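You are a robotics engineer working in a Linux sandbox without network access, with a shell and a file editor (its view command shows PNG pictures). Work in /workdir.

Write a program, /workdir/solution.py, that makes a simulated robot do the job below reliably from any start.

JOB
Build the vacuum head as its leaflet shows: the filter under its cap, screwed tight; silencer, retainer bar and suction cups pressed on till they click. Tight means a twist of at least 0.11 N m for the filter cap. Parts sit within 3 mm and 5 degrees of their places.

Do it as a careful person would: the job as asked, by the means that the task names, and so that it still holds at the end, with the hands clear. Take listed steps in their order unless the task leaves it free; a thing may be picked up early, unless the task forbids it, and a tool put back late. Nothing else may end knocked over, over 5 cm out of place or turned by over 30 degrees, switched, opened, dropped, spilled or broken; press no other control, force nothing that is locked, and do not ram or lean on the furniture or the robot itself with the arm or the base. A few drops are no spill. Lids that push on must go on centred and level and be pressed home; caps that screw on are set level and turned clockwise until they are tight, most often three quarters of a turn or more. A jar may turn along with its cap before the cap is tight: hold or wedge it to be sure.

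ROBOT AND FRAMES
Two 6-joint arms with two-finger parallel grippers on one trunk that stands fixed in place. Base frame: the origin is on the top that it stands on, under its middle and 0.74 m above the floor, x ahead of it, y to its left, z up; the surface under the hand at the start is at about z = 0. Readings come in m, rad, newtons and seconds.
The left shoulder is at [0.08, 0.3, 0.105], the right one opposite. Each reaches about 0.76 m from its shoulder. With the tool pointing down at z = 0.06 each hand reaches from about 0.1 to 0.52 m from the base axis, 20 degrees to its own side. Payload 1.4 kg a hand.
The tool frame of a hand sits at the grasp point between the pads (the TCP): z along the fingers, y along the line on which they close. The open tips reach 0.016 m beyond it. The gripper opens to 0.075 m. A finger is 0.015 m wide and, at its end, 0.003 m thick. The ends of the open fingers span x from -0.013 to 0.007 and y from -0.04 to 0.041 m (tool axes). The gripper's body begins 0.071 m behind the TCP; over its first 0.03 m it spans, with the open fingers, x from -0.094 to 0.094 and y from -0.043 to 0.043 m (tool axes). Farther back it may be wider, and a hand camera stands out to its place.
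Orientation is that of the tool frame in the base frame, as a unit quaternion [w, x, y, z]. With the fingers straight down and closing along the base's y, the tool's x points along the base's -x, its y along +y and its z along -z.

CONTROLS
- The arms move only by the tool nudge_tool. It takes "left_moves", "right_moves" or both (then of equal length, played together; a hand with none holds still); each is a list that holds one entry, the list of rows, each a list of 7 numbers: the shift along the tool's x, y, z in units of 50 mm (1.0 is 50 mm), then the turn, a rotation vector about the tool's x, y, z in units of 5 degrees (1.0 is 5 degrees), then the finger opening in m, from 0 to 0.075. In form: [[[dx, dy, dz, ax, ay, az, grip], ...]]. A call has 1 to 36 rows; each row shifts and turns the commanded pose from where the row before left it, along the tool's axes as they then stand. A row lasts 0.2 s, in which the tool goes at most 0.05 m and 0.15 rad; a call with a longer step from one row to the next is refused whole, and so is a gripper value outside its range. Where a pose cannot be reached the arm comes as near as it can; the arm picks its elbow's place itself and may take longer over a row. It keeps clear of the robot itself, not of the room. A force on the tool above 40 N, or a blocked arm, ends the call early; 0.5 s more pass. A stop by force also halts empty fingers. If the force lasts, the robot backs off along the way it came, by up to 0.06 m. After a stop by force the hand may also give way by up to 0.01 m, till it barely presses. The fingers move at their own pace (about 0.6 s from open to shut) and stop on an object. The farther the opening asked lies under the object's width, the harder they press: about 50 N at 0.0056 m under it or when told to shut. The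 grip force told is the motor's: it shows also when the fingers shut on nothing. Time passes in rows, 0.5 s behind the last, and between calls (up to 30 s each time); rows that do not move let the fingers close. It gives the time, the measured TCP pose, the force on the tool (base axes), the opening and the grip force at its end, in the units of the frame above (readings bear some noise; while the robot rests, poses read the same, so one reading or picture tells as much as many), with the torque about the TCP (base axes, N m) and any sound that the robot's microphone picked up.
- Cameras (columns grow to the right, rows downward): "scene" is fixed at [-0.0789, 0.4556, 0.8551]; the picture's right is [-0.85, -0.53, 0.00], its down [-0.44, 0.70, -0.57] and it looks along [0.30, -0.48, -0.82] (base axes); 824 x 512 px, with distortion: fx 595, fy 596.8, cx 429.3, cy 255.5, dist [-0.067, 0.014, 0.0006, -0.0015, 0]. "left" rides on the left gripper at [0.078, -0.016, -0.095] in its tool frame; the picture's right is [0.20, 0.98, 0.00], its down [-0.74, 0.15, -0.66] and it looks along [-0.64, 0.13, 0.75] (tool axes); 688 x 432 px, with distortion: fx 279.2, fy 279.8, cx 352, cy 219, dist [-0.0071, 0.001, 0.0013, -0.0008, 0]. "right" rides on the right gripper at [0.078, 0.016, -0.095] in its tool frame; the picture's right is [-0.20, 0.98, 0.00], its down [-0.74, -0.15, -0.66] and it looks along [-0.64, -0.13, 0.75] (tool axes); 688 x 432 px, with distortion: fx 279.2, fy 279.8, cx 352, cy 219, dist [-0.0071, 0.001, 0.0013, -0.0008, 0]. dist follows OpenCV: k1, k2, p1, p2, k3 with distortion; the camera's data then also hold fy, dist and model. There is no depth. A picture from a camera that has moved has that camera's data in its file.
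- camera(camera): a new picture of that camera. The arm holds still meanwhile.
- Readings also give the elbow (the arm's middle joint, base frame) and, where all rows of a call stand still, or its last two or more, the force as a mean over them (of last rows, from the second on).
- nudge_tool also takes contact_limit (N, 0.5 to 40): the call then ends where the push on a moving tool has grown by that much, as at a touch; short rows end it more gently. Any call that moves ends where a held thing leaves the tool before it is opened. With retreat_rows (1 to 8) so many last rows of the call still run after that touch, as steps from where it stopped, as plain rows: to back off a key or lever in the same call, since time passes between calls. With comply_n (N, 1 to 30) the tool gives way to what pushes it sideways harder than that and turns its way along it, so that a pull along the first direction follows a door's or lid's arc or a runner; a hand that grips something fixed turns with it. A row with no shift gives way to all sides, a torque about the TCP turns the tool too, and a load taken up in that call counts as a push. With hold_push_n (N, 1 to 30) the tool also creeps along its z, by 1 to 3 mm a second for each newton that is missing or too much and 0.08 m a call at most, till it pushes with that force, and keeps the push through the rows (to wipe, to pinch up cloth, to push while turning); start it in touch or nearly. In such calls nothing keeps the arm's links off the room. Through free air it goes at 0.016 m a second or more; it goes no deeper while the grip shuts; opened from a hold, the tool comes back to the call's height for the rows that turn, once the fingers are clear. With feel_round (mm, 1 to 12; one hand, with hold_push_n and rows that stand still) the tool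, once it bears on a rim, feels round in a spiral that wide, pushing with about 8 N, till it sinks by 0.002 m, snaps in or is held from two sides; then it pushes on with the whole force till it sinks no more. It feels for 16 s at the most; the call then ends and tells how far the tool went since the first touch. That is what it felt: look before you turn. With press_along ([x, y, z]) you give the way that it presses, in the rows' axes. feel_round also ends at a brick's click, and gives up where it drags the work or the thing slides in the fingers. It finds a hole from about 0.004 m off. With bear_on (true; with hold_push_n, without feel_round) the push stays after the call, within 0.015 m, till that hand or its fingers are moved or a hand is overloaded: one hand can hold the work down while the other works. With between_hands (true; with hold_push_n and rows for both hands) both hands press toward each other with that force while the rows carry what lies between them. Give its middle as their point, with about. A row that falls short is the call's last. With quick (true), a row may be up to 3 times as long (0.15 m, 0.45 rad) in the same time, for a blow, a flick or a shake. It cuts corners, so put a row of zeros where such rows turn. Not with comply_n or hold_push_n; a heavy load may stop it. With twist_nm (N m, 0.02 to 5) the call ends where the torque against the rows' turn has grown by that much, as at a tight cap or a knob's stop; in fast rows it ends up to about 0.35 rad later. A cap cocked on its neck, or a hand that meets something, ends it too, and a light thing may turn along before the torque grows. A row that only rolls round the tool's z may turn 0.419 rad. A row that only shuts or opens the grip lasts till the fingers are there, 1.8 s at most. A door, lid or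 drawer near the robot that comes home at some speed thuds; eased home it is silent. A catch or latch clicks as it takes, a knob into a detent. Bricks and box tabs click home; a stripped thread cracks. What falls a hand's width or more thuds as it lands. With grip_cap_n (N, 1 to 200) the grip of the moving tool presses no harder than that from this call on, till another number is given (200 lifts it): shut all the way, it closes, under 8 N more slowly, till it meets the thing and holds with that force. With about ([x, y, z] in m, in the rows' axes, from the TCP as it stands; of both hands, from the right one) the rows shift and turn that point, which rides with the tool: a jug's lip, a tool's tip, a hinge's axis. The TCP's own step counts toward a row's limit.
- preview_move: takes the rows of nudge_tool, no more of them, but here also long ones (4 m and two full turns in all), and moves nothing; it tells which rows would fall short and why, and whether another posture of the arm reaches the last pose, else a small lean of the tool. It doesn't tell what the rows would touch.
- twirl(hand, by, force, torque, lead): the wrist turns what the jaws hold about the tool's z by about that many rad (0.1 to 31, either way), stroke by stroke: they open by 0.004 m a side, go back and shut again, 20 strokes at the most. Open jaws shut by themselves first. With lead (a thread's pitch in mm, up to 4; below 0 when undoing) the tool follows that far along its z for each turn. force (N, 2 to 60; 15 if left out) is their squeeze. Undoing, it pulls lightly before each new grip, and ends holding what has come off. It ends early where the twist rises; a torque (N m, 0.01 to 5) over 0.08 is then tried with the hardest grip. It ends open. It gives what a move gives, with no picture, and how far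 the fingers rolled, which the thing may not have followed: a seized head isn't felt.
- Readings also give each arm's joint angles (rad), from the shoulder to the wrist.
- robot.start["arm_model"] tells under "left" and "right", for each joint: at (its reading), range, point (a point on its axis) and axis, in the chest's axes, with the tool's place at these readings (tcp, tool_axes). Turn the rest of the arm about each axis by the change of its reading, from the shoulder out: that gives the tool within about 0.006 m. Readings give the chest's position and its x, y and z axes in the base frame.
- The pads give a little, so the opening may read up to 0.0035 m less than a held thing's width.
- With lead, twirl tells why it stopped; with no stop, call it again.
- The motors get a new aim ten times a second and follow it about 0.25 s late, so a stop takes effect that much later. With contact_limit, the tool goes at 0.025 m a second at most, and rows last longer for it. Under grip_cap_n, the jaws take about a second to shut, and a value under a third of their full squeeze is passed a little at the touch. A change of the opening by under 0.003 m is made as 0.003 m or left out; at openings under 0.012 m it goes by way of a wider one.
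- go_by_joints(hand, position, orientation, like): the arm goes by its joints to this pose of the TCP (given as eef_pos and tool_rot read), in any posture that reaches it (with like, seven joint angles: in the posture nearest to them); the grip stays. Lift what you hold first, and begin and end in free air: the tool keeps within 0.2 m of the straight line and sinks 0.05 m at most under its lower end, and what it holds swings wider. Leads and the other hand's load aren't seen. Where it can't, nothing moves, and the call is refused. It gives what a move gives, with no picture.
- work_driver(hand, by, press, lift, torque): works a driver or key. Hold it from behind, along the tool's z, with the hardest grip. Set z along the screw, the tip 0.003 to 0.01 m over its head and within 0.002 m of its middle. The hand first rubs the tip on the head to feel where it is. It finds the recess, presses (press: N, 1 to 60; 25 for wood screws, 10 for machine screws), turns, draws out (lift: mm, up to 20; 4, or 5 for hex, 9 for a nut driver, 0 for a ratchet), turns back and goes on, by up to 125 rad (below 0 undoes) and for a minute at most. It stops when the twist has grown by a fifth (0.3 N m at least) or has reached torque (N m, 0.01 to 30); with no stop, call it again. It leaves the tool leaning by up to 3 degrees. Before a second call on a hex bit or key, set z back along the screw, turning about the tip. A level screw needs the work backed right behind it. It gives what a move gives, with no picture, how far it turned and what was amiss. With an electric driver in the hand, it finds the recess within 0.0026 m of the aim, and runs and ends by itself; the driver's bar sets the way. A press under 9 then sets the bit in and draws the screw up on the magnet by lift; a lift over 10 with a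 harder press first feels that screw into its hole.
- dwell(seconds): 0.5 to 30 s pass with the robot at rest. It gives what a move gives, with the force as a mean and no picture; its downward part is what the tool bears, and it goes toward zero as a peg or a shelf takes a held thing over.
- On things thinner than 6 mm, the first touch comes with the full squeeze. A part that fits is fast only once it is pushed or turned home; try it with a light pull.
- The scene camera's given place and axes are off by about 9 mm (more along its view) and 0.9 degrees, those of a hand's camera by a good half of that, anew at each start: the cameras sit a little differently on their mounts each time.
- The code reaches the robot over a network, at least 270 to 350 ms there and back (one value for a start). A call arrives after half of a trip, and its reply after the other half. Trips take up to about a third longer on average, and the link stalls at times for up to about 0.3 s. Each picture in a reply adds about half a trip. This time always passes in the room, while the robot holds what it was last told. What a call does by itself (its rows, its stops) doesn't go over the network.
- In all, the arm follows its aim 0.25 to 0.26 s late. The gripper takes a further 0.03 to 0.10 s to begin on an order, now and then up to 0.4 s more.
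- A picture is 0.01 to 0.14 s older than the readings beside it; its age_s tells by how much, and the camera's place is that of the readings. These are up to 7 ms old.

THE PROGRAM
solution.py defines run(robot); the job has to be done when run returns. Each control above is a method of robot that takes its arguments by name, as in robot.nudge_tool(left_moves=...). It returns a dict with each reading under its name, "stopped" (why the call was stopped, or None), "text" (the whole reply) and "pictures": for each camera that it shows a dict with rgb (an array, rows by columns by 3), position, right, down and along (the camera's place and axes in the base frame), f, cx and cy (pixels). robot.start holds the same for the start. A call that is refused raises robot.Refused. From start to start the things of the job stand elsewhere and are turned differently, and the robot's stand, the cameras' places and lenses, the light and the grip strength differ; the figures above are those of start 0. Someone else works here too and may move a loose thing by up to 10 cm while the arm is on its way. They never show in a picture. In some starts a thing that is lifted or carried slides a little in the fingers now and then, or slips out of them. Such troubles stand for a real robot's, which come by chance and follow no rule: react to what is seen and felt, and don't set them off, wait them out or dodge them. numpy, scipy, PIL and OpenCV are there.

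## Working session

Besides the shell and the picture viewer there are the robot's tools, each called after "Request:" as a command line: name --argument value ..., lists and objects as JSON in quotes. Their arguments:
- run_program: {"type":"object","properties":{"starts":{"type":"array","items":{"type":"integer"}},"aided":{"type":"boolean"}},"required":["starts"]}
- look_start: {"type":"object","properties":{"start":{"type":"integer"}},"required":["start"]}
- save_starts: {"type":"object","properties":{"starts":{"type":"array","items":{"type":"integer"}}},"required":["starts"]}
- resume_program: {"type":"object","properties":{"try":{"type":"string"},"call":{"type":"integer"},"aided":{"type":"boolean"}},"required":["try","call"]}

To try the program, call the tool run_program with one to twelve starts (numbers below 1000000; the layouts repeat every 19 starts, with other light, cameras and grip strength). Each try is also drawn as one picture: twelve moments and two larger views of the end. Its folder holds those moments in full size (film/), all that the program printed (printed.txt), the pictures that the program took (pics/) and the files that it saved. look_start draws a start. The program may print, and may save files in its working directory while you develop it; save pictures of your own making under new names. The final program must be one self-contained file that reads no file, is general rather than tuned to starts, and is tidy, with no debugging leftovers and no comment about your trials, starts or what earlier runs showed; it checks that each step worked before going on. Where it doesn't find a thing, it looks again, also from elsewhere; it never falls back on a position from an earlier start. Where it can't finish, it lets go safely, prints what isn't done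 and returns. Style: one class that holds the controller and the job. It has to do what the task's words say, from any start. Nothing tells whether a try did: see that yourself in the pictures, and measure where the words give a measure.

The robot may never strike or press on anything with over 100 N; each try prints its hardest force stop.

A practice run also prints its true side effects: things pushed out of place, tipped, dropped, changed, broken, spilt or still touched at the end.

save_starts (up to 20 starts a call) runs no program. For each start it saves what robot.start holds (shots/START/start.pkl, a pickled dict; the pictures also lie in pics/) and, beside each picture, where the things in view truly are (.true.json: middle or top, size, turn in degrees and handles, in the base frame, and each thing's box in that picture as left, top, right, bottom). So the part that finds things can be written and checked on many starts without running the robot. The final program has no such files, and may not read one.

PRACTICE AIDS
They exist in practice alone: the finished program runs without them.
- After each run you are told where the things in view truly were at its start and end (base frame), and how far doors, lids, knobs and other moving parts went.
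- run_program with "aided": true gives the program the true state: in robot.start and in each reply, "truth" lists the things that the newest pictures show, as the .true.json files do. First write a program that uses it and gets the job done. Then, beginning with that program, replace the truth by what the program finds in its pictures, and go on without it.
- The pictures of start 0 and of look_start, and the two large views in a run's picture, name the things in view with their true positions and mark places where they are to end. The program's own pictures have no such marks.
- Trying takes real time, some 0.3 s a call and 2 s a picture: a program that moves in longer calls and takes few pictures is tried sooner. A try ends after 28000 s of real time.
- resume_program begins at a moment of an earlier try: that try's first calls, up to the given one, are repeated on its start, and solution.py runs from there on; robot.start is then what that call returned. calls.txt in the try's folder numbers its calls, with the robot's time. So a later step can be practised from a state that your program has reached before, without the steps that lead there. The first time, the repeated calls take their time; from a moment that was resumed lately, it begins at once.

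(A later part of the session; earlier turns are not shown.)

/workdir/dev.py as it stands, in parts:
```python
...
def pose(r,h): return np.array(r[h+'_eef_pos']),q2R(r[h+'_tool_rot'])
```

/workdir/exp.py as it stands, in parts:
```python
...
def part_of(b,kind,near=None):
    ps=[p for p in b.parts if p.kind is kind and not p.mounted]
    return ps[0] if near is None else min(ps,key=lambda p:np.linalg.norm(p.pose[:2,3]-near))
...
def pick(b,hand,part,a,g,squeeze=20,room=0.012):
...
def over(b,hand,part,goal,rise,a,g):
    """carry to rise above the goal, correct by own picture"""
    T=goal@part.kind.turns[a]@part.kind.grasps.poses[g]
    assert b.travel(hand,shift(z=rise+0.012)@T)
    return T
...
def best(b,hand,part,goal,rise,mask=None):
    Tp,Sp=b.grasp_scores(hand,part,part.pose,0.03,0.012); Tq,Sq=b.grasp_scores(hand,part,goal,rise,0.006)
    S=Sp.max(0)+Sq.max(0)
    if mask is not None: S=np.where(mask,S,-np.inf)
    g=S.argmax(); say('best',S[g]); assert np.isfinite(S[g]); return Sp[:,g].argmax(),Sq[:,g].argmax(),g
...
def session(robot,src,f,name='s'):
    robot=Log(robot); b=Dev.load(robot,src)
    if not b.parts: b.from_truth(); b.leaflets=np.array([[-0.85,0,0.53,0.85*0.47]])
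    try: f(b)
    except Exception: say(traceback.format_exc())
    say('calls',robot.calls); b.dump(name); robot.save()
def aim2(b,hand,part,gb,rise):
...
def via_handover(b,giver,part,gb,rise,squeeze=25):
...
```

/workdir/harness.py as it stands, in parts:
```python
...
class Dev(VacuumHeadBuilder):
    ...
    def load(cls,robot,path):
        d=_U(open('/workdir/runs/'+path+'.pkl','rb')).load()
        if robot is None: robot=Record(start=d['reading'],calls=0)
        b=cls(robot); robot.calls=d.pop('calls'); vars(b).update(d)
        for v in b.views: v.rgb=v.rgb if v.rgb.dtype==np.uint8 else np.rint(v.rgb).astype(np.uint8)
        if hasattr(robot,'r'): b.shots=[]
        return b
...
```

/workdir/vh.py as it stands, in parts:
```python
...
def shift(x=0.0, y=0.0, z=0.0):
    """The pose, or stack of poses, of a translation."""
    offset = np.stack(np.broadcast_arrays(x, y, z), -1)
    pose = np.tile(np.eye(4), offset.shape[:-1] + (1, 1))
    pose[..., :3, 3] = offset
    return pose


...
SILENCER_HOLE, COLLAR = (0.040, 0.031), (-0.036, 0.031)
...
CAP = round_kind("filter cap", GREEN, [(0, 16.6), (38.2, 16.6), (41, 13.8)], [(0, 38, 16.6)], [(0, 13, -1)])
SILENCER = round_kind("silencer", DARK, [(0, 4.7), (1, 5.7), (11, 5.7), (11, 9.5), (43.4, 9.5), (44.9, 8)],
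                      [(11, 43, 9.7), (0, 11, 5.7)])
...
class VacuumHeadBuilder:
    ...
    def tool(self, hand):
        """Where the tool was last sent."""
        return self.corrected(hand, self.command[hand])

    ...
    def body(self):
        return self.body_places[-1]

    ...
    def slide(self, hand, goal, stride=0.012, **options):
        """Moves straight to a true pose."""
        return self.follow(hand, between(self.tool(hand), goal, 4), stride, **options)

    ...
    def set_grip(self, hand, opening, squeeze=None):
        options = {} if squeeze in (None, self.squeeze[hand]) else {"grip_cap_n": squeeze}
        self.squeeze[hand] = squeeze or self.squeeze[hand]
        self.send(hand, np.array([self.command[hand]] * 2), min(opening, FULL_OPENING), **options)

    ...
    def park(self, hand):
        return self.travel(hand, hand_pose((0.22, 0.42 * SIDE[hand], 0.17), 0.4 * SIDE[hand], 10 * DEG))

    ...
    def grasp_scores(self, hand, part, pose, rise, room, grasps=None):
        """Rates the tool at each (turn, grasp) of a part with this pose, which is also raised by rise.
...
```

```bash
cd /workdir; cat src/n_survey.py src/p_plan.py src/q_align.py; cat dev.py harness.py; cat solution.py; cat build.py
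```

```text
    def look_from(self, hand, pose):
        """Takes a picture from a pose and keeps it; None if there is no way there."""
        if not self.travel(hand, pose):
            return None
        self.views.append(self.photograph(hand))
        return self.views[-1]

    def park(self, hand):
        return self.travel(hand, hand_pose((0.22, 0.42 * SIDE[hand], 0.17), 0.4 * SIDE[hand], 10 * DEG))

    def sight_body(self, view):
        """Uses a view for the calibration if the body shows well in it."""
        return self.note_sighting(view, self.track_body(view))

    def find_body(self, views):
        """Finds the body in the views and calibrates with all of them that show it."""
        fit = max((self.search_body(view) for view in views), key=lambda fit: fit.quality * min(fit.count, 300))
        if fit.quality < 0.65 or fit.count < 150:
            return False
        self.body_places.append(level(fit.pose, 0.0))
        for _ in range(3):
            views = [view for view in views if not self.sight_body(view)]
            if self.sightings:
                self.calibrate()
        return True

    def circle_body(self, hand):
        """Looks at the body with many postures of the arm, which shows the errors of its joints."""
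        centre = self.body[:3, 3] + TOP * UP
        bearing = np.arctan2(centre[1] - SHOULDER[1] * SIDE[hand], centre[0] - SHOULDER[0])
        for pitch, swing, roll, distance in CIRCLING:
            aim = hand_pose(centre, bearing + swing * DEG, pitch * DEG) @ turn("z", roll * DEG)
            poses = np.array([aim @ shift(x, y, -distance - back) for back in (0, 0.02, -0.02)
                              for x, y in ((0.03, 0), (0.06, 0), (0.03, 0.04), (0.03, -0.04), (0.0, 0))])
            gaps = self.clearance(hand, poses, FULL_OPENING, self.obstacles(), other=self.other_balls(hand))
            poses = poses[(self.slack(hand, poses) > 0.03) & (gaps > 0.025) & (poses[:, 2, 3] > 0.11)]
            view = self.look_from(hand, poses[0]) if len(poses) else None
            if view is not None and self.sight_body(view):
                self.calibrate()

    def survey(self):
        """Looks over the whole bench with both hands and calibrates them."""
        self.leaflets = np.array([[-0.85, 0.0, 0.53, 0.85 * 0.42]])
        for hand in SIDE:
            self.slide(hand, hand_pose((0.34, 0.3 * SIDE[hand], 0.15), 0.0, 5 * DEG), 0.03)
        for hand, side in SIDE.items():
            views = [self.look_from(hand, hand_pose((x, y * side, z), heading * side * DEG, pitch * DEG))
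                     for x, y, z, heading, pitch in SURVEY]
            self.fit_mount(hand, [view for view in views if view is not None])
            self.park(hand)
        for view in self.views:
            self.locate(view)
        if not self.find_body(self.views):
            return False
        for hand in SIDE:
            self.circle_body(hand)
            self.park(hand)
        return True

    # ------------------------------------------------------------ choosing grasps

    def grasp_scores(self, hand, part, pose, rise, room, grasps=None):
        """Rates the tool at each (turn, grasp) of a part with this pose, which is also raised by rise.

        Gives the tool poses and their scores, which are minus infinity where the hand does not reach or
        does not fit with its fingers open by room.
        """
        grasps = grasps or part.kind.grasps
        tools = pose @ part.kind.turns[:, None] @ grasps.poses
        stations = np.array([tools, tools @ shift(z=-STAND_OFF), shift(z=rise) @ tools])
        slack, gaps = np.full(tools.shape[:2], -1.0), np.full(tools.shape[:2], -1.0)
        likely = (np.abs(tools[..., 2, 1]) < 0.2) & (tools[..., 2, 2] < -0.2)
        likely[likely] = arm_joints(hand, stations[:, likely])[1].min(0) > -0.12
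        if likely.any():
            slack[likely] = self.slack(hand, stations[:, likely]).min(0)
        bench = self.obstacles([part])
        for width in np.unique(grasps.widths):
            chosen = (slack > 0.015) & (grasps.widths == width)
            for station in stations[:2]:
                if chosen.any():
                    found = self.clearance(hand, station[chosen], width + room, bench)
                    gaps[chosen] = np.where(gaps[chosen] < 0, found, np.minimum(gaps[chosen], found))
                    chosen &= gaps > 0.001
        scores = (np.minimum(gaps, 0.006) / 0.004 + np.minimum(slack, 0.15) / 0.15 + grasps.overlaps / 0.01
                  + 1.5 * -tools[..., 2, 2] - 3 * np.abs(tools[..., 2, 1]))
        return tools, np.where(gaps > 0.001, scores, -np.inf)

    # ------------------------------------------------------------ lining up

    def anchored_view(self, hand):
        """A new picture whose camera pose is taken from the body, where the body shows in it."""
        view = self.photograph(hand)
        fit = self.track_body(view)
        view.anchored = fit.quality > 0.55 and fit.count > 90
        if view.anchored:
            view.fix = inverse(view.tool) @ self.body @ inverse(fit.pose) @ view.tool
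            self.locate(view)
        return view

    def watch(self, hand, point, target, across):
        """Takes a hand to where its camera sees the point, as nearly along the direction across as may be."""
        sights = [self.mount[hand][:3, 3] + distance * unit(np.array(way)) for distance in (0.13, 0.17, 0.22, 0.28)
                  for way in ((-0.3, 0.13 * SIDE[hand], 1), (-0.6, 0.13 * SIDE[hand], 1))]
        poses = np.array([hand_pose(point, heading * DEG, pitch * DEG) @ shift(*-sight)
                          for heading, pitch, sight in product(range(0, 360, 15), (-10, 5, 20, 35, 50), sights)])
        poses = poses[self.slack(hand, poses) > 0.04]
        if len(poses):
            poses = poses[self.clearance(hand, poses, self.opening(hand), self.obstacles(),
                                         other=self.other_balls(hand)) > 0.022]
        other = OTHER[hand]
        hands = [placed(self.tool(other), solid) for solid in hand_shape(other, round(self.opening(other) / MM)).solids]
        solids = self.shaded(Record(hands=hands), target).blockers
        spots = point + corners([-0.005, 0.005], [-0.005, 0.005], [0, 0.006])
        scores = [np.abs(unit(eye - point) @ across) - 5 * np.linalg.norm(eye - point)
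                  - 2 * hidden(spots, eye, solids).mean() for eye in (poses @ self.mount[hand])[:, :3, 3]]
        return any(self.travel(hand, poses[k]) for k in np.argsort(scores)[::-1][:4])

    def fit_held(self, part, views):
        """Fits how a part lies in the fingers; the first view is that of the hand that holds it."""
        tool = views[0].tool
        middle = part.pose @ shift(z=part.kind.length / 2)
        frame = shift(*middle[:3, 3])
        inner = inverse(frame) @ part.pose

        def outline(eye):
            points, normals, looks = part.kind.outline(apply(inverse(inner), eye))
            return apply(inner, points), normals @ inner[:3, :3].T, looks

        shaded = [self.shaded(view, part) for view in views]
        fit = fit_outline(shaded, outline, tool @ frame, [0.003, 0.0006, 0.003, 0.01, 0.06, 0.01], (8, 6, 4, 3, 2, 2),
                          wobble=0.0002)
        fit.pose = inverse(tool) @ fit.pose @ inner
        return fit

    def line_up(self, part, goal, view):
        """Brings a held part to a pose over the body, coming from above, till a picture shows it there."""
        hand = part.hand
        for _ in range(4):
            now = view.tool @ part.pose
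            wanted = shift(*goal[:3, 3] - now[:3, 3]) @ righted(now, UP)
            if not part.kind.round:
                wanted = min(goal @ part.kind.turns, key=lambda pose: -pose[:3, 0] @ now[:3, 0])
            miss = apply(wanted, part.kind.balls[:, :3]) - apply(now, part.kind.balls[:, :3])
            if np.linalg.norm(miss[:, :2], axis=1).max() < 0.0005 and abs(miss[:, 2].mean()) < 0.003:
                break
            tool = wanted @ inverse(now) @ self.tool(hand)
            self.follow(hand, [shift(z=0.005) @ tool], 0.01, rest=0, ending=self.swing_in(hand, shift(z=0.005) @ tool)
                        + list(self.as_read(hand, shift(z=np.array([0.0025, 0, 0])) @ tool)))
            view = self.anchored_view(hand)
        return view

"""development helpers: logging wrapper around robot"""
import numpy as np, pickle, time, os, sys, traceback
from kin import *
np.set_printoptions(precision=4,suppress=True,linewidth=200)
_out=open('out.txt','a') if os.getcwd().startswith('/workdir/runs') else None
def say(*a): print(*a,file=_out,flush=True)
class Log:
    def __init__(s,robot,calls=0):
        s.r=robot; s.log=[('start',{},s.strip(robot.start))]; s.start=robot.start; s.Refused=robot.Refused; s.last=dict(robot.start); s.calls=calls; s.truth=robot.start.get('truth')
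    def strip(s,r):
        r=dict(r); r['pictures']={}
        return r
    def __getattr__(s,name):
        f=getattr(s.r,name)
        def call(**k):
            s.calls+=1
            r=f(**k); s.log.append((name,k,s.strip(r)))
            if 'left_eef_pos' in r: s.last=r
            if r.get('truth'): s.truth=r['truth']
            return r
        return call
    def save(s): pickle.dump(s.log,open('log.pkl','wb'))
def pose(r,h): return np.array(r[h+'_eef_pos']),q2R(r[h+'_tool_rot'])
"""dev subclass with dump / load and truth access"""
import sys; sys.path.insert(0,'/workdir')
from dev import *
from vh import *
import vh
class Dev(VacuumHeadBuilder):
    def photograph(s,hand):
        v=super().photograph(hand); v.truth=getattr(s.robot,'truth',None); v.call=s.robot.calls
        s.shots=getattr(s,'shots',[]); s.shots.append(v)
        return v
    def dump(s,name):
        d={k:v for k,v in vars(s).items() if k!='robot'}; d['calls']=s.robot.calls
        d['reading']={k:v for k,v in s.reading.items() if k!='pictures'}
        f=open(name+'.pkl','wb'); _P(f).dump(d); f.close()
    @classmethod
    def load(cls,robot,path):
        d=_U(open('/workdir/runs/'+path+'.pkl','rb')).load()
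        if robot is None: robot=Record(start=d['reading'],calls=0)
        b=cls(robot); robot.calls=d.pop('calls'); vars(b).update(d)
        for v in b.views: v.rgb=v.rgb if v.rgb.dtype==np.uint8 else np.rint(v.rgb).astype(np.uint8)
        if hasattr(robot,'r'): b.shots=[]
        return b
    def things(s):
        out={}
        for v in s.views:
            for t in v.truth or []: out[(t['name'],tuple(np.round(t['centre'],3)))]=t
        return list(out.values())
    def frame(s,things=None):
        """true world -> my world"""
        t=[t for t in things or s.things() if t['name']=='vacuum head body'][0]
        return s.body@inverse(shift(*t['centre'][:2])@turn('z',t['yaw']*DEG))
    def from_truth(s):
        F=s.frame(); s.parts=[]; s.boards=[]; s.cloth=[]
        for t in s.things():
            T=F@shift(*t['centre'])@turn('z',t.get('yaw',0)*DEG); n=t['name']
            if n in KINDS:
                k=KINDS[n]; P=T@turn('x',t['tilt']*DEG)@shift(z=-k.length/2)
                if k.round:
                    vs=[v for v in s.views if inside(v,project(v,T[:3,3]),12) and not hidden(T[None,:3,3],v.pose[:3,3],v.blockers)[0] and np.linalg.norm(v.pose[:3,3]-T[:3,3])<0.33]
                    st=[P] if t['tilt'] in(0,180) else [T@turn('z',a*DEG)@turn('x',t['tilt']*DEG)@shift(z=-k.length/2) for a in range(0,360,15)]
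                    P=max((fit_outline(vs[:6],k.outline,p,[.004]*3+[.1,.1,.001],(8,6,4,3,2,2)) for p in st),key=lambda f:f.quality).pose
                    P=axis_pose(P[:3,3],P[:3,2])
                s.parts.append(Record(kind=k,pose=P,hand=None,mounted=False))
            elif 'board' in n: s.boards.append(Record(kind=STEM_BOARD if 'stem' in n else CUP_BOARD,pose=level(T,0)))
            elif 'shirt' in n: s.cloth.append(placed(shift(*T[:2,3]),hull(corners([-.13,.13],[-.095,.095],[0,.025]))))
KINDS={'cup stem':STEM,'air filter':FILTER,'suction cup':CUP,'filter cap':CAP,'silencer':SILENCER,'retainer bar':BAR}
import copyreg
class _P(pickle.Pickler):
    def persistent_id(s,o):
        if isinstance(o,Record):
            for n in ('STEM','FILTER','CUP','CAP','SILENCER','BAR','STEM_BOARD','CUP_BOARD'):
                if o is getattr(vh,n): return n
class _U(pickle.Unpickler):
    def persistent_load(s,n): return getattr(vh,n)
def crop(v,point,half=0.04,size=300):
    c=project(v,np.array(point)); r=int(half*v.focal[0]/np.linalg.norm(v.pose[:3,3]-point))
    im=cv2.getRectSubPix(v.rgb,(2*r,2*r),(float(c[0]),float(c[1])))
    return cv2.resize(im,(size,size),interpolation=cv2.INTER_CUBIC)[::-1,::-1].copy()
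def sheet(ims,cols,path,gain=1.0):
    ims=list(ims); ims+=[np.zeros_like(ims[0])]*(-len(ims)%cols)
    im=np.vstack([np.hstack(ims[i:i+cols]) for i in range(0,len(ims),cols)])
    cv2.imwrite(path,np.clip(im[...,::-1]*gain,0,255).astype(np.uint8))
import sys; sys.path.insert(0,'/workdir')
from exp import *
def f(b):
    h='left'; p=b.held[h]
    release(b,h,p,0.04,shift(*COLLAR,0.069))
    C=b.body@shift(*COLLAR); ang=np.arange(-180,181,5)*DEG; bestr=None
    for tilt in (0,10,20,30):
        rel=hand_pose((0,0,0.097),0,tilt*DEG)@shift(0.001,0,-0.003); T=C@turn('z',ang)@rel; ok=(b.slack(h,T)>0.03)&(b.clearance(h,T,0.045,b.obstacles([p]))>0.004)
        runs=np.flatnonzero(np.diff(np.r_[0,ok,0])).reshape(-1,2); r=runs[np.diff(runs).argmax()]; say(tilt,np.degrees(ang[[r[0],r[1]-1]]))
        if tilt==10: lo,hi,R=r[0],r[1]-1,rel
    rel=R; b.set_grip(h,0.045); assert b.travel(h,C@turn('z',ang[hi])@rel@shift(z=-0.035)); b.slide(h,C@turn('z',ang[hi])@rel); at=hi; total=280
    for stroke in range(8):
        b.set_grip(h,0,25); rep(b,h,'shut')
        while at-6>=lo:
            T=C@turn('z',ang[np.arange(at-1,at-7,-1)])@rel; at-=6; total+=30
            s=b.follow(h,T,0.016,rest=2); rep(b,h,'turn %d'%total)
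            if abs(b.reading[h+'_ft_torque'][2])>0.15: shot(b,h,p); b.high=getattr(b,'high',0)+1
            if getattr(b,'high',0)>5 or s: return
        shot(b,h,p)
        b.set_grip(h,0.045); b.follow(h,C@turn('z',ang[at:hi+1])@rel,0.022); at=hi; rel=shift(z=-0.0005)@rel
def run(robot): session(robot,'012_start0/s',f)
import glob
open('/workdir/vh.py','w').write(''.join(open(f).read() for f in sorted(glob.glob('/workdir/src/*.py'))).rstrip()+'\n')
```

```bash
cd /workdir; cat exp.py; ls runs; cat t14.py; head -c 2500 survey.txt
```

```text
from harness import *
def rep(b,hand,tag=''):
    r=b.reading; T=b.felt_tool(hand); C=b.tool(hand); p=b.held[hand]
    rel=apply(inverse(b.body),(T@p.pose)[:3,3] if p else T[:3,3])*1000
    extra=[l for l in r['text'].splitlines() if not any(l.startswith(k) for k in ('time','left_','right_','chest','left joints','right joints'))]
    say('#%d'%b.robot.calls,tag,'at',rel.round(1),'cmd-felt',((C-T)[:3,3]*1000).round(1),'F',r[hand+'_ft_force'],r.get(hand+'_mean force',''),'T',r[hand+'_ft_torque'],'w',r[hand+'_gripper_width'],r[hand+'_gripper_force'],'t',r['time'],'|',r['stopped'],extra)
def truth_of(b,name,near):
    F=b.frame(b.things()); best=None
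    for t in b.robot.truth or []:
        if t['name']==name:
            p=apply(F,t['centre'])
            if best is None or np.linalg.norm(p-near)<np.linalg.norm(best[0]-near): best=(p,t)
    if best: say('   truth',name,(apply(inverse(b.body),best[0])*1000).round(1),{k:v for k,v in best[1].items() if k not in('name','box','size')})
NAME={k.name:n for n,k in KINDS.items()}
def shot(b,hand,part):
    v=b.photograph(hand); truth_of(b,NAME[part.kind.name],b.part_pose(part)[:3,3]); return v
def part_of(b,kind,near=None):
    ps=[p for p in b.parts if p.kind is kind and not p.mounted]
    return ps[0] if near is None else min(ps,key=lambda p:np.linalg.norm(p.pose[:2,3]-near))
def refit(b,part,views):
    f=fit_outline(views,part.kind.outline,part.pose,[.003]*3+[.03,.03,.001 if part.kind.round else .05],(6,4,3,2,2))
    say('   refit',(to_step(inverse(part.pose)@f.pose)*[1000,1000,1000,57,57,57]).round(1),'q %.2f'%f.quality,f.count); return f
def pick(b,hand,part,a,g,squeeze=20,room=0.012):
    G=part.kind.turns[a]@part.kind.grasps.poses[g]; w=part.kind.grasps.widths[g]
    say('pick',part.kind.name,hand,'G',(part.kind.grasps.poses[g][:3,3]*1000).round(1),'tilt %.0f'%np.degrees(np.arctan2(part.kind.grasps.poses[g][0,2],-part.kind.grasps.poses[g][2,2])))
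    if b.grip[hand]<0.07: b.set_grip(hand,0.075)
    assert b.travel(hand,part.pose@G@shift(z=-0.06))
    v=shot(b,hand,part); f=refit(b,part,[v])
    if f.quality>0.5: part.pose=f.pose
    b.set_grip(hand,w+room)
    b.slide(hand,part.pose@G@shift(z=-0.02),0.02,rest=0); b.slide(hand,part.pose@G,0.008); rep(b,hand,'down')
    b.set_grip(hand,0,squeeze); rep(b,hand,'shut')
    part.pose=inverse(b.felt_tool(hand))@part.pose; part.hand=hand; b.held[hand]=part
    b.slide(hand,shift(z=0.03)@b.tool(hand)); rep(b,hand,'up')
def inhand(b,hand,part,v):
    f=fit_outline([v],part.kind.outline,v.tool@part.pose,[.002]*3+[.03,.03,.001 if part.kind.round else .03],(6,4,3,2,2))
    new=inverse(v.tool)@f.pose; say('   inhand',((new-part.pose)[:3,3]*1000).round(1),'axis',(new-part.pose)[:3,2].round(3),'q %.2f'%f.quality,f.count); return new
def watch(b,hand,point,avoid=None):
    bench=b.obstacles(); other=b.other_balls(hand); o=OTHER[hand]; To=b.tool(o)
    C=np.array([hand_pose(point,h*DEG,pi*DEG)@shift(-0.02,0,-d) for h,pi,d in product(range(-180,180,15),(15,30,45,60),(0.06,0.09,0.12,0.15))])
    C=C[b.slack(hand,C)>0.04]; C=C[b.clearance(hand,C,0.075,bench,other=other)>0.025]
    eye=(C@b.mount[hand])[:,:3,3]; sol=[placed(To,s) for s in hand_shape(o,20).solids]
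    free=np.array([not hidden(np.array([point]),e,sol)[0] for e in eye])
    sc=-np.linalg.norm(eye-point,axis=1)*8+np.abs(unit(eye-point)@To[:3,1])+2*free
    return b.travel(hand,C[sc.argmax()])
def over(b,hand,part,goal,rise,a,g):
    """carry to rise above the goal, correct by own picture"""
    T=goal@part.kind.turns[a]@part.kind.grasps.poses[g]
    assert b.travel(hand,shift(z=rise+0.012)@T)
    return T
def aim(b,hand,part,goal_body,rise,off=(0,0)):
    v=shot(b,hand,part); fb=b.track_body(v); say('   body',(to_step(inverse(b.body)@fb.pose)*[1000,1000,1000,57,57,57]).round(1),'q %.2f'%fb.quality,fb.count)
    new=inhand(b,hand,part,v)
    goal=(fb.pose if fb.quality>0.6 else b.body)@goal_body; now=v.tool@part.pose
    d=goal[:3,3]+rise*UP+np.r_[off,0]-now[:3,3]; b.slide(hand,shift(*d)@b.tool(hand),0.008); rep(b,hand,'aimed')
def release(b,hand,part,w,goal_body=None):
    b.set_grip(hand,w+0.008); rep(b,hand,'open')
    part.pose=goal_body; part.mounted=True; part.hand=None; b.held[hand]=None
    b.slide(hand,b.tool(hand)@shift(z=-0.04)); rep(b,hand,'back')
def best(b,hand,part,goal,rise,mask=None):
    Tp,Sp=b.grasp_scores(hand,part,part.pose,0.03,0.012); Tq,Sq=b.grasp_scores(hand,part,goal,rise,0.006)
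    S=Sp.max(0)+Sq.max(0)
    if mask is not None: S=np.where(mask,S,-np.inf)
    g=S.argmax(); say('best',S[g]); assert np.isfinite(S[g]); return Sp[:,g].argmax(),Sq[:,g].argmax(),g
def down(b,hand,d,stride=0.002,tag='',**k):
    s=b.slide(hand,shift(z=-d)@b.tool(hand),stride,rest=0 if k else 2,**k); rep(b,hand,'down %.1f %s %s'%(d*1000,k,tag)); return s
def session(robot,src,f,name='s'):
    robot=Log(robot); b=Dev.load(robot,src)
    if not b.parts: b.from_truth(); b.leaflets=np.array([[-0.85,0,0.53,0.85*0.47]])
    try: f(b)
    except Exception: say(traceback.format_exc())
    say('calls',robot.calls); b.dump(name); robot.save()
def aim2(b,hand,part,gb,rise):
    o=OTHER[hand]; b.set_grip(o,0.075) if b.grip[o]<0.07 else 0
    ok=b.watch(o,b.part_pose(part)[:3,3],part,b.tool(hand)[:3,1])
    v=b.anchored_view(hand); truth_of(b,NAME[part.kind.name],b.part_pose(part)[:3,3]); w=b.anchored_view(o)
    for vs in ([v],[v,w]):
        f=b.fit_held(part,vs); say('   held',len(vs),[x.anchored for x in vs],((f.pose-part.pose)[:3,3]*1000).round(1),(f.pose-part.pose)[:3,2].round(3),'q %.2f'%f.quality,f.count,'-> middle',(apply(inverse(b.body)@v.tool@f.pose,[0,0,part.kind.length/2])*1000).round(1))
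    part.pose=f.pose; c=b.robot.calls
    v=b.line_up(part,shift(z=rise)@b.body@gb,v); P=inverse(b.body)@v.tool@part.pose
    say('   lined up',(b.robot.calls-c)//2,((P-gb)[:3,3]*1000).round(2),P[:3,2].round(3)); truth_of(b,NAME[part.kind.name],b.part_pose(part)[:3,3]); rep(b,hand,'aimed')
def handover_plan(b,giver,part,taker_scores,n=4000):
    taker=OTHER[giver]; K=part.kind; Gs=K.grasps
    Tg=inverse(part.pose); sg=hand_shape(giver,round(b.opening(giver)/MM))
    idx=np.flatnonzero(np.isfinite(taker_scores)); T=(K.turns[:,None]@Gs.poses[idx]).reshape(-1,4,4); gi=np.tile(idx,len(K.turns)); gaps=np.zeros(len(T)); big=np.zeros(len(T))
    for w in np.unique(Gs.widths[gi]):
        m=Gs.widths[gi]==w; st=hand_shape(taker,round((w+0.012)/MM)); rel=part.pose@T[m]
        gaps[m]=np.minimum(solid_gap(move_balls(rel,st.edges),sg.solids),solid_gap(move_balls(inverse(rel),sg.edges),st.solids))
        big[m]=np.min([solid_gap(move_balls(rel,st.camera),sg.solids),solid_gap(move_balls(inverse(rel),sg.camera),st.solids),ball_gap(move_balls(rel,st.camera),sg.camera),solid_gap(move_balls(rel,st.edges),sg.solids[2::2][:1]+sg.solids[4:])],0)
    sc=np.where((gaps>0.003)&(big>0.02),taker_scores[gi]+np.minimum(gaps,0.008)/0.004+np.minimum(big,0.05)/0.025,-np.inf)
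    order=[k for k in np.argsort(-sc)[:60] if np.isfinite(sc[k])]; say('relative configs',np.isfinite(sc).sum())
    rng=np.random.default_rng(1); H=shift(rng.uniform(0.2,0.38,n),rng.uniform(-0.1,0.1,n),rng.uniform(0.13,0.22,n)); H[:,:3,:3]=Rotation.random(n,random_state=1).as_matrix()
    s1=arm_joints(giver,H@Tg)[1]; H=H[s1>0.1]; s1=s1[s1>0.1]; out=[]
    for k in order:
        s=np.minimum(s1,np.minimum(arm_joints(taker,H@T[k])[1],arm_joints(taker,H@T[k]@shift(z=-0.04))[1]))
        for j in np.argsort(-s)[:4]:
            if s[j]>0.12: out.append((sc[k]+min(s[j],0.4)*3,k,j))
    bench=b.obstacles()
    for s,k,j in sorted(out,reverse=True):
        A,B=H[j]@Tg,H[j]@T[k]
        ga=b.clearance(giver,A[None],b.opening(giver),bench)[0]; gb_=b.clearance(taker,np.array([B,B@shift(z=-0.04)]),0.06,bench).min()
        la,lb=link_balls(giver,arm_joints(giver,A)[0]),link_balls(taker,arm_joints(taker,B)[0])
        if min(ga,gb_)>0.02 and ball_gap(la,lb)>0.03:
            G=Gs.poses[gi[k]]; say('handover at',H[j][:3,3],H[j][:3,2],'gap',gaps[k],big[k],'taker G',(G[:3,3]*1000).round(1),'tilt %.0f'%np.degrees(np.arctan2(G[0,2],-G[2,2])),'angle between tools %.0f'%np.degrees(angle_between(A[:3,2],B[:3,2])))
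            return A,T[k],gi[k]
def handover(b,giver,part,plan,squeeze=25):
    A,T,g=plan; taker=OTHER[giver]; w=part.kind.grasps.widths[g]
    assert b.travel(giver,A); rep(b,giver,'giver')
    assert b.travel(taker,b.part_pose(part)@T@shift(z=-0.06))
    v=shot(b,giver,part); u=shot(b,taker,part)
    f=b.fit_held(part,[v,u]); say('   held',((f.pose-part.pose)[:3,3]*1000).round(1),(f.pose-part.pose)[:3,2].round(3),'q %.2f'%f.quality,f.count)
    f=refit(b,Record(kind=part.kind,pose=b.part_pose(part)),[b.shaded(u,part)]); P=f.pose
    b.set_grip(taker,w+0.012)
    b.slide(taker,P@T@shift(z=-0.02),0.02,rest=0); rep(b,taker,'near'); b.slide(taker,P@T,0.008); rep(b,taker,'at'); rep(b,giver,'giver')
    shot(b,taker,part); shot(b,giver,part)
    b.set_grip(taker,0,squeeze); rep(b,taker,'shut'); rep(b,giver,'giver')
    part.pose=inverse(b.felt_tool(taker))@P; part.hand=taker; b.held[taker]=part; b.held[giver]=None
    b.set_grip(giver,b.opening(giver)+0.014); b.slide(giver,b.tool(giver)@shift(z=-0.05)); rep(b,giver,'giver back'); rep(b,taker,'taker')
def via_handover(b,giver,part,gb,rise,squeeze=25):
    taker=OTHER[giver]; K=part.kind; Tp,Sp=b.grasp_scores(giver,part,part.pose,0.03,0.012); Tq,Sq=b.grasp_scores(taker,part,b.body@gb,rise,0.006)
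    S=Sp.max(0)-K.grasps.poses[:,2,3]/0.012+1.0*K.grasps.poses[:,2,2]; old=part.pose; op=b.reading[giver+'_gripper_width']
    for g in np.argsort(-S)[:20]:
        part.pose=inverse(K.grasps.poses[g]); b.reading=dict(b.reading); b.reading[giver+'_gripper_width']=K.grasps.widths[g]; part.hand=giver
        plan=handover_plan(b,giver,part,Sq.max(0)); part.hand=None
        if plan: break
    part.pose=old; b.reading[giver+'_gripper_width']=op
    pick(b,giver,part,Sp[:,g].argmax(),g,squeeze)
    plan=handover_plan(b,giver,part,Sq.max(0)); handover(b,giver,part,plan,squeeze)
    return Sq[:,plan[2]].argmax(),plan[2]
002_start1
003_start0
004_start0
004_start8
005_start0
006_start0
007_start0
007_start12
008_start0
009_start0
010_start0
011_start0
012_start0
013_start0
from harness import *
b=Dev.load(None,sys.argv[1]); vs=b.shots[eval('slice(%s)'%sys.argv[2])] if len(sys.argv)>2 else b.shots
ims=[]
for v in vs:
    im=cv2.resize(v.rgb[::-1,::-1],None,fx=0.72,fy=0.72,interpolation=cv2.INTER_AREA); cv2.putText(im,'%d %s'%(v.call,v.hand),(5,15),0,0.5,(255,0,0)); ims.append(im)
sheet(ims,3,'tmp/m.png',1.3)
== 0 [-0.0789  0.4556  0.8551] 595.0
  filter (166,-107,17 y59 t0) | board (240,-220,10 y-90 t0) | stem (156,168,27 y-162 t0) (264,373,27 y-146 t0) (209,141,27 y53 t0) | cap (321,-252,22 y-3 t73) | bar (275,260,20 y-90 t0) | silencer (354,-190,10 y-161 t90) | board (240,260,13 y-90 t0) | cup (246,-334,12 y97 t0) (293,-102,12 y-73 t0) (221,-220,20 y-141 t0) (274,-203,20 y91 t0) | body (314,8,39 y-6 t0)
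== 1 [ 0.022  -0.3276  0.9056] 557.3
  filter (336,-70,25 y27 t0) | board (287,-169,10 y-90 t0) | stem (291,451,8 y-12 t90) (411,381,8 y68 t96) (376,229,27 y-148 t0) (284,260,35 y-145 t0) | cap (351,-124,25 y-163 t90) | bar (325,310,20 y-90 t0) | silencer (304,-28,10 y45 t90) | board (290,310,13 y-90 t0) | cup (306,-129,20 y-74 t0) (298,-187,20 y-32 t0) (382,-260,12 y-137 t0) | body (330,77,39 y88 t0)
== 2 [-0.0826  0.399   0.8287] 662.0
  filter (288,-142,25 y60 t0) | board (282,-225,10 y-85 t0) | stem (260,119,8 y-3 t96) (200,156,27 y12 t0) (307,162,35 y63 t0) (344,363,27 y179 t0) | cap (270,-219,25 y-151 t90) | bar (335,254,20 y-90 t0) | silencer (348,-269,18 y-143 t90) | board (300,254,13 y-90 t0) | cup (372,-209,12 y-24 t0) (226,-100,12 y-180 t0) (386,-163,12 y-78 t180) (267,-272,20 y161 t0) | body (344,24,39 y167 t0)
== 3 [-0.3121 -0.4252  0.6234] 662.0
  filter (209,-156,25 y-80 t0) | stem (328,248,27 y167 t0) (309,476,27 y147 t0) (337,327,8 y115 t96) (242,264,35 y-29 t0) | cap (354,-198,17 y26 t90) | bar (250,355,20 y-89 t0) | silencer (346,-86,10 y20 t90) | board (215,355,13 y-89 t0) | cup (271,-32,20 y28 t0) (271,-98,20 y-3 t0) (301,-142,20 y125 t0) (149,-27,12 y-75 t0) | body (263,135,39 y173 t0)
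== 4 [-0.1658 -0.439   0.7628] 587.4
  filter (356,-335,17 y-51 t0) | board (290,-220,10 y-90 t0) | stem (366,278,27 y-96 t0) (257,298,37 y90 t0) (257,250,37 y90 t0) (257,202,37 y90 t0) | cap (341,-197,25 y160 t90) | bar (320,274,20 y-90 t0) | silencer (305,-85,10 y-86 t90) | board (285,274,13 y-90 t0) | cup (296,-195,20 y96 t0) (225,-102,12 y32 t0) (306,-334,12 y-98 t0) (264,-309,20 y-92 t0) | body (305,37,39 y135 t0)
== 5 [-0.0881 -0.4629  0.7318] 544.8
  filter (280,-31,25 y-116 t0) | stem (329,478,27 y21 t0) (216,241,27 y99 t0) (326,240,27 y88 t0) (323,389,25 y91 t58) | cap (353,-253,16 y-66 t90) | bar (345,364,20 y-99 t0) | silencer (279,-275,10 y84 t90) | board (309,368,13 y-97 t0) | cup (337,-2,12 y-58 t0) (207,-6,12 y44 t0) (380,-49,12 y168 t0) (279,-147,20 y1 t0) | body (314,120,39 y-84 t0)
== 6 [-0.0784  0.6497  1.1667] 662.0
  filter (346,-159,2
```

View /workdir/start0/pics/000_scene.png

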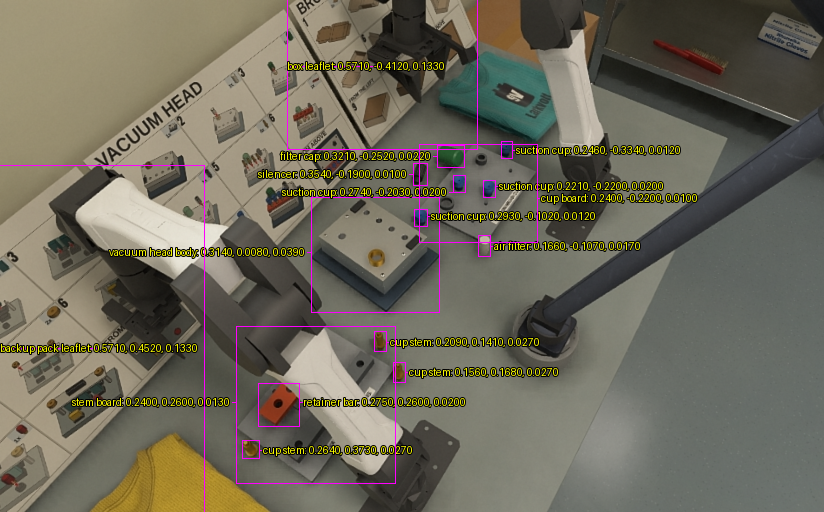

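```bash
cd /workdir; ls runs/013_start0; tail -15 runs/013_start0/out.txt; ls pics | head -30; ls shots/0 shots/0/*; tail -5 runs/013_start0/calls.txt
```

```text
calls.txt
film
film.png
log.pkl
out.txt
pics
printed.txt
s.pkl
solution.py
#221 turn 1120 at [-35.6  33.6  98.7] cmd-felt [ 0.6 -1.7 -0.5] F [0.9, -1.3, 2.1] [0.34, -1.26, 1.49] T [0.07, 0.06, 0.34] w 0.0329 23.5 t 455.0 | None []
   truth filter cap [-35.5  31.5  86. ] {'centre': [0.282, 0.043, 0.086], 'yaw': -60.0, 'tilt': 0, 'foot_top_z': [0.065, 0.106]}
   truth filter cap [-35.5  31.5  86. ] {'centre': [0.282, 0.043, 0.086], 'yaw': -60.0, 'tilt': 0, 'foot_top_z': [0.065, 0.106]}
#226 shut at [-36.2  31.3  98.7] cmd-felt [-0.4 -1.7 -0.5] F [-0.9, 1.9, 0.6] [-0.59, 0.72, -0.04] T [-0.11, -0.17, 0.07] w 0.0329 23.3 t 466.9 | None []
#227 turn 1150 at [-36.6  31.3  98.7] cmd-felt [-0.6 -1.2 -0.9] F [-0.9, -0.6, 0.2] [0.72, -0.61, 2.68] T [0.06, 0.04, 0.36] w 0.0329 22.7 t 469.3 | None []
   truth filter cap [-35.5  31.5  86. ] {'centre': [0.282, 0.043, 0.086], 'yaw': -60.0, 'tilt': 0, 'foot_top_z': [0.065, 0.106]}
#229 turn 1180 at [-35.3  31.3  98.6] cmd-felt [-2.2 -0.4 -0.8] F [-0.4, 1.1, 1.6] [0.26, 0.58, 2.0] T [-0.21, 0.06, 0.39] w 0.0329 26.8 t 472.3 | None []
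   truth filter cap [-35.5  31.5  86. ] {'centre': [0.282, 0.043, 0.086], 'yaw': -60.0, 'tilt': 0, 'foot_top_z': [0.065, 0.106]}
#231 turn 1210 at [-34.7  30.7  98.7] cmd-felt [-2.7  1.1 -0.9] F [0.2, -1.0, 2.0] [1.1, -1.93, 1.88] T [0.12, 0.01, 0.37] w 0.0329 23.0 t 475.3 | None []
   truth filter cap [-35.5  31.5  86. ] {'centre': [0.282, 0.043, 0.086], 'yaw': -60.0, 'tilt': 0, 'foot_top_z': [0.065, 0.106]}
#233 turn 1240 at [-36.1  30.7  98.9] cmd-felt [-0.8  1.6 -1.1] F [0.0, -2.0, 0.7] [0.08, -2.0, 0.78] T [0.12, -0.1, 0.46] w 0.0329 22.9 t 478.3 | None []
   truth filter cap [-35.5  31.5  86. ] {'centre': [0.282, 0.043, 0.086], 'yaw': -60.0, 'tilt': 0, 'foot_top_z': [0.065, 0.106]}
#235 turn 1270 at [-36.6  33.7  98.2] cmd-felt [ 0.3 -1.3 -0.5] F [-1.5, 0.8, 0.2] [-1.44, 0.53, 0.2] T [0.02, -0.11, 0.35] w 0.0329 22.9 t 481.2 | None []
   truth filter cap [-35.5  31.5  86. ] {'centre': [0.282, 0.043, 0.086], 'yaw': -60.0, 'tilt': 0, 'foot_top_z': [0.065, 0.106]}
calls 236
shots/0/start.pkl

shots/0:
pics
start.pkl

shots/0/pics:
000_left.json
000_left.png
000_left.true.json
000_right.json
000_right.png
000_right.true.json
000_scene.json
000_scene.png
000_scene.true.json
232 475.6 s camera
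233 478.3 s nudge_tool
234 478.6 s camera
235 481.2 s nudge_tool
236 481.6 s camera
```

```bash
cd /workdir; python3 build.py; cat > solution.py <<'EOF'
import sys; sys.path.insert(0,'/workdir')
from exp import *
def f(b):
    h='left'; cap=[p for p in b.parts if p.kind is CAP][0]; cap.pose=shift(*COLLAR,0.065)
    b.set_grip(h,0.05); b.slide(h,b.tool(h)@shift(z=-0.04)); b.set_grip(h,0.075); assert b.park(h)
    p=part_of(b,SILENCER); gb=shift(*SILENCER_HOLE,0.054)
    say('silencer at',p.pose[:3,3],p.pose[:3,2])
    a,g=via_handover(b,'right',p,gb,0.02)
    b.park('right')
    over(b,h,p,b.body@gb,0.016,a,g)
    aim2(b,h,p,gb,0.015)
def run(robot): session(robot,'013_start0/s',f)
EOF
```

```text
(no output)
```

Request:
resume_program --try "013_start0" --call 236 --aided true

```text
start 0: the program ran to its end; ended at 513 s after 11 calls; force stops 0; side effects: head silencer is still touched; picture: runs/014_start0/film.png
truly, at the start (base frame, m): vacuum head body middle [0.314, 0.008, 0.039], turned -6.0 degrees; cup stem middle [0.156, 0.168, 0.027], turned -162.0 degrees; cup stem middle [0.264, 0.373, 0.027], turned -146.0 degrees; cup stem middle [0.209, 0.141, 0.027], turned 53.0 degrees; air filter middle [0.166, -0.107, 0.017], turned 59.0 degrees; retainer bar middle [0.275, 0.26, 0.02], turned -90.0 degrees; suction cup middle [0.246, -0.334, 0.012], turned 97.0 degrees; suction cup middle [0.293, -0.102, 0.012], turned -73.0 degrees; suction cup middle [0.221, -0.22, 0.02], turned -141.0 degrees; suction cup middle [0.274, -0.203, 0.02], turned 91.0 degrees; filter cap middle [0.321, -0.252, 0.022], turned -3.0 degrees; silencer middle [0.354, -0.19, 0.01], turned -161.0 degrees; stem board middle [0.24, 0.26, 0.013], turned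 -90.0 degrees; box leaflet middle [0.571, -0.412, 0.133], turned -90.0 degrees; cup board middle [0.24, -0.22, 0.01], turned -90.0 degrees; backup pack leaflet middle [0.571, 0.452, 0.133], turned -90.0 degrees
truly, at the end (base frame, m): vacuum head body middle [0.314, 0.008, 0.039], turned -6.0 degrees; cup stem middle [0.264, 0.373, 0.027], turned -146.0 degrees; cup stem middle [0.33, 0.185, 0.027], turned 172.0 degrees; retainer bar middle [0.275, 0.26, 0.02], turned -90.0 degrees; suction cup middle [0.246, -0.334, 0.012], turned 97.0 degrees; suction cup middle [0.293, -0.102, 0.012], turned -73.0 degrees; suction cup middle [0.221, -0.22, 0.02], turned -141.0 degrees; suction cup middle [0.274, -0.203, 0.02], turned 91.0 degrees; filter cap middle [0.282, 0.043, 0.086], turned -60.0 degrees; silencer middle [0.352, -0.19, 0.038], turned -161.0 degrees; cup board middle [0.24, -0.22, 0.01], turned -90.0 degrees; yellow t-shirt middle [0.265, 0.519, 0.011], its own corners (two of the hem, then the upper outer ends) [[0.385, 0.543, 0.013], [0.383, 0.478, 0.009], [0.297, 0.449, 0.009], [0.298, 0.592, 0.011]], the middle of its top edge [0.39, 0.522, 0.008], 27% lying open; stem board middle [0.24, 0.26, 0.013], turned -90.0 degrees; teal t-shirt middle [0.315, -0.481, 0.011], its own corners (two of the hem, then the upper outer ends) [[0.435, -0.457, 0.013], [0.433, -0.522, 0.009], [0.347, -0.551, 0.009], [0.348, -0.408, 0.011]], the middle of its top edge [0.44, -0.478, 0.008], 28% lying open; vacuum head leaflet middle [0.571, 0.02, 0.133], turned -90.0 degrees; box leaflet middle [0.571, -0.412, 0.133], turned -90.0 degrees
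```

```bash
cd /workdir; cat runs/014_start0/out.txt
```

```text
silencer at [ 0.3402 -0.1657  0.0104] [ 0.3671 -0.9301 -0.0154]
relative configs 0
relative configs 0
relative configs 0
relative configs 0
relative configs 0
relative configs 0
relative configs 0
relative configs 0
relative configs 0
relative configs 0
relative configs 0
relative configs 0
relative configs 0
relative configs 0
relative configs 0
relative configs 0
relative configs 0
relative configs 0
relative configs 0
relative configs 0
pick silencer right G [-10.4   0.   22.8] tilt 75
   truth silencer [  60.5 -192.7   10. ] {'centre': [0.354, -0.19, 0.01], 'yaw': -161.0, 'tilt': 90, 'foot_top_z': [-0.002, 0.022]}
   refit [-1.3 -0.4 -1.9 -0.1 -1.3 -0. ] q 0.75 80
#245 down at [  58.  -193.3   20.6] cmd-felt [-0.5  1.3 -0.4] F [-0.4, -0.3, 1.2]  T [0.0, -0.01, 0.02] w 0.0311 0.1 t 509.5 | None []
#246 shut at [  57.5 -192.7   20. ] cmd-felt [-0.1  0.6  0.1] F [-1.2, 0.5, 0.1] [-0.35, -0.41, 0.51] T [0.02, 0.0, -0.02] w 0.0185 23.6 t 511.4 | None []
#247 up at [  47.9 -171.2   39. ] cmd-felt [-0.3  0.6  1.2] F [-0.1, 0.2, 0.3]  T [0.0, -0.02, 0.03] w 0.0185 23.6 t 513.0 | None []
relative configs 0
Traceback (most recent call last):
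  File "/workdir/exp.py", line 70, in session
    try: f(b)
         ~^^^
  File "solution.py", line 8, in f
    a,g=via_handover(b,'right',p,gb,0.02)
        ~~~~~~~~~~~~^^^^^^^^^^^^^^^^^^^^^
  File "/workdir/exp.py", line 128, in via_handover
    plan=handover_plan(b,giver,part,Sq.max(0)); handover(b,giver,part,plan,squeeze)
                                                ~~~~~~~~^^^^^^^^^^^^^^^^^^^^^^^^^^^
  File "/workdir/exp.py", line 107, in handover
    A,T,g=plan; taker=OTHER[giver]; w=part.kind.grasps.widths[g]
    ^^^^^
TypeError: cannot unpack non-iterable NoneType object

calls 247
```

```bash
cd /workdir; cat > t16.py <<'EOF'
from exp import *
import time
b=Dev.load(None,'013_start0/s')
cap=[p for p in b.parts if p.kind is CAP][0]; cap.pose=shift(*COLLAR,0.065); cap.hand=None; b.held['left']=None
p=part_of(b,SILENCER); gb=shift(*SILENCER_HOLE,0.054)
G=p.kind.grasps; tilt=np.degrees(np.arctan2(G.poses[:,0,2],-G.poses[:,2,2])).round()
print(len(G.poses))
for h in SIDE:
    t=time.process_time()
    Tp,Sp=b.grasp_scores(h,p,p.pose,0.03,0.012); Tq,Sq=b.grasp_scores(h,p,b.body@gb,0.02,0.006)
    print(h,time.process_time()-t)
    for tl in np.unique(tilt):
        m=tilt==tl
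        print(tl,m.sum(),'pick',np.isfinite(Sp[:,m]).sum(),Sp[:,m].max().round(1),'place',np.isfinite(Sq[:,m]).sum(),Sq[:,m].max().round(1),'both',(Sp.max(0)+Sq.max(0))[m].max().round(1))
EOF
python3 t16.py
```

```text
382
left 0.900496908
-165.0 16 pick 0 -inf place 0 -inf both -inf
-150.0 16 pick 0 -inf place 0 -inf both -inf
-135.0 16 pick 0 -inf place 0 -inf both -inf
-120.0 16 pick 0 -inf place 0 -inf both -inf
-105.0 16 pick 0 -inf place 0 -inf both -inf
-90.0 16 pick 0 -inf place 0 -inf both -inf
-75.0 16 pick 0 -inf place 5 3.9 both -inf
-60.0 16 pick 0 -inf place 16 5.0 both -inf
-45.0 16 pick 0 -inf place 41 5.4 both -inf
-30.0 16 pick 0 -inf place 42 5.6 both -inf
-15.0 16 pick 0 -inf place 66 5.7 both -inf
0.0 15 pick 0 -inf place 146 5.8 both -inf
15.0 16 pick 0 -inf place 146 5.7 both -inf
30.0 16 pick 0 -inf place 120 5.6 both -inf
45.0 16 pick 0 -inf place 132 5.4 both -inf
60.0 16 pick 0 -inf place 78 5.0 both -inf
75.0 16 pick 0 -inf place 38 4.6 both -inf
90.0 16 pick 0 -inf place 0 -inf both -inf
105.0 16 pick 0 -inf place 0 -inf both -inf
120.0 16 pick 7 4.7 place 0 -inf both -inf
135.0 16 pick 0 -inf place 0 -inf both -inf
150.0 16 pick 0 -inf place 0 -inf both -inf
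165.0 16 pick 0 -inf place 0 -inf both -inf
180.0 15 pick 0 -inf place 0 -inf both -inf
right 0.6010605229999999
-165.0 16 pick 0 -inf place 0 -inf both -inf
-150.0 16 pick 0 -inf place 0 -inf both -inf
-135.0 16 pick 0 -inf place 0 -inf both -inf
-120.0 16 pick 3 4.9 place 0 -inf both -inf
-105.0 16 pick 8 5.2 place 0 -inf both -inf
-90.0 16 pick 8 5.2 place 0 -inf both -inf
-75.0 16 pick 8 4.9 place 0 -inf both -inf
-60.0 16 pick 8 4.7 place 1 3.2 both 7.0
-45.0 16 pick 0 -inf place 16 5.4 both -inf
-30.0 16 pick 0 -inf place 20 5.6 both -inf
-15.0 16 pick 0 -inf place 19 5.7 both -inf
0.0 15 pick 0 -inf place 0 -inf both -inf
15.0 16 pick 0 -inf place 89 5.7 both -inf
30.0 16 pick 0 -inf place 100 5.6 both -inf
45.0 16 pick 0 -inf place 110 5.4 both -inf
60.0 16 pick 8 4.9 place 77 5.0 both 10.0
75.0 16 pick 8 5.2 place 31 4.7 both 9.8
90.0 16 pick 8 5.2 place 0 -inf both -inf
105.0 16 pick 8 4.9 place 0 -inf both -inf
120.0 16 pick 4 4.6 place 0 -inf both -inf
135.0 16 pick 0 -inf place 0 -inf both -inf
150.0 16 pick 0 -inf place 0 -inf both -inf
165.0 16 pick 0 -inf place 0 -inf both -inf
180.0 15 pick 0 -inf place 0 -inf both -inf
```

```bash
cd /workdir; sed -i 's/sg.solids\[2::2\]\[:1\]+sg.solids\[4:\]/sg.solids[4:]/' exp.py; cat > solution.py <<'EOF'
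import sys; sys.path.insert(0,'/workdir')
from exp import *
def f(b):
    h='left'; cap=[p for p in b.parts if p.kind is CAP][0]; cap.pose=shift(*COLLAR,0.065); cap.hand=None; cap.mounted=True; b.held[h]=None
    b.set_grip(h,0.05); b.slide(h,b.tool(h)@shift(z=-0.04)); b.set_grip(h,0.075); assert b.park(h)
    p=part_of(b,SILENCER); gb=shift(*SILENCER_HOLE,0.054); h='right'
    a,a2,g=best(b,h,p,b.body@gb,0.02)
    pick(b,h,p,a,g,40)
    over(b,h,p,b.body@gb,0.016,a2,g)
    aim2(b,h,p,gb,0.015)
def run(robot): session(robot,'013_start0/s',f)
EOF
```

```text
(no output)
```

Request:
resume_program --try "013_start0" --call 236 --aided true

```text
start 0: the program ran to its end; ended at 525 s after 19 calls; force stops 0; side effects: head silencer is still touched; picture: runs/015_start0/film.png
truly, at the start (base frame, m): vacuum head body middle [0.314, 0.008, 0.039], turned -6.0 degrees; cup stem middle [0.156, 0.168, 0.027], turned -162.0 degrees; cup stem middle [0.264, 0.373, 0.027], turned -146.0 degrees; cup stem middle [0.209, 0.141, 0.027], turned 53.0 degrees; air filter middle [0.166, -0.107, 0.017], turned 59.0 degrees; retainer bar middle [0.275, 0.26, 0.02], turned -90.0 degrees; suction cup middle [0.246, -0.334, 0.012], turned 97.0 degrees; suction cup middle [0.293, -0.102, 0.012], turned -73.0 degrees; suction cup middle [0.221, -0.22, 0.02], turned -141.0 degrees; suction cup middle [0.274, -0.203, 0.02], turned 91.0 degrees; filter cap middle [0.321, -0.252, 0.022], turned -3.0 degrees; silencer middle [0.354, -0.19, 0.01], turned -161.0 degrees; stem board middle [0.24, 0.26, 0.013], turned -90.0 degrees; box leaflet middle [0.571, -0.412, 0.133], turned -90.0 degrees; cup board middle [0.24, -0.22, 0.01], turned -90.0 degrees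; backup pack leaflet middle [0.571, 0.452, 0.133], turned -90.0 degrees
truly, at the end (base frame, m): vacuum head body middle [0.314, 0.008, 0.039], turned -6.0 degrees; cup stem middle [0.264, 0.373, 0.027], turned -146.0 degrees; cup stem middle [0.33, 0.185, 0.027], turned 172.0 degrees; retainer bar middle [0.275, 0.26, 0.02], turned -90.0 degrees; suction cup middle [0.246, -0.334, 0.012], turned 97.0 degrees; suction cup middle [0.293, -0.102, 0.012], turned -73.0 degrees; suction cup middle [0.221, -0.22, 0.02], turned -141.0 degrees; suction cup middle [0.274, -0.203, 0.02], turned 91.0 degrees; filter cap middle [0.282, 0.043, 0.086], turned -60.0 degrees; silencer middle [0.356, 0.034, 0.092], turned 39.0 degrees; stem board middle [0.24, 0.26, 0.013], turned -90.0 degrees; vacuum head leaflet middle [0.571, 0.02, 0.133], turned -90.0 degrees; cup board middle [0.24, -0.22, 0.01], turned -90.0 degrees; yellow t-shirt middle [0.265, 0.519, 0.011], its own corners (two of the hem, then the upper outer ends) [[0.385, 0.543, 0.013], [0.383, 0.478, 0.009], [0.297, 0.449, 0.009], [0.298, 0.592, 0.011]], the middle of its top edge [0.39, 0.522, 0.008], 27% lying open; backup pack leaflet middle [0.571, 0.452, 0.133], turned -90.0 degrees
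```

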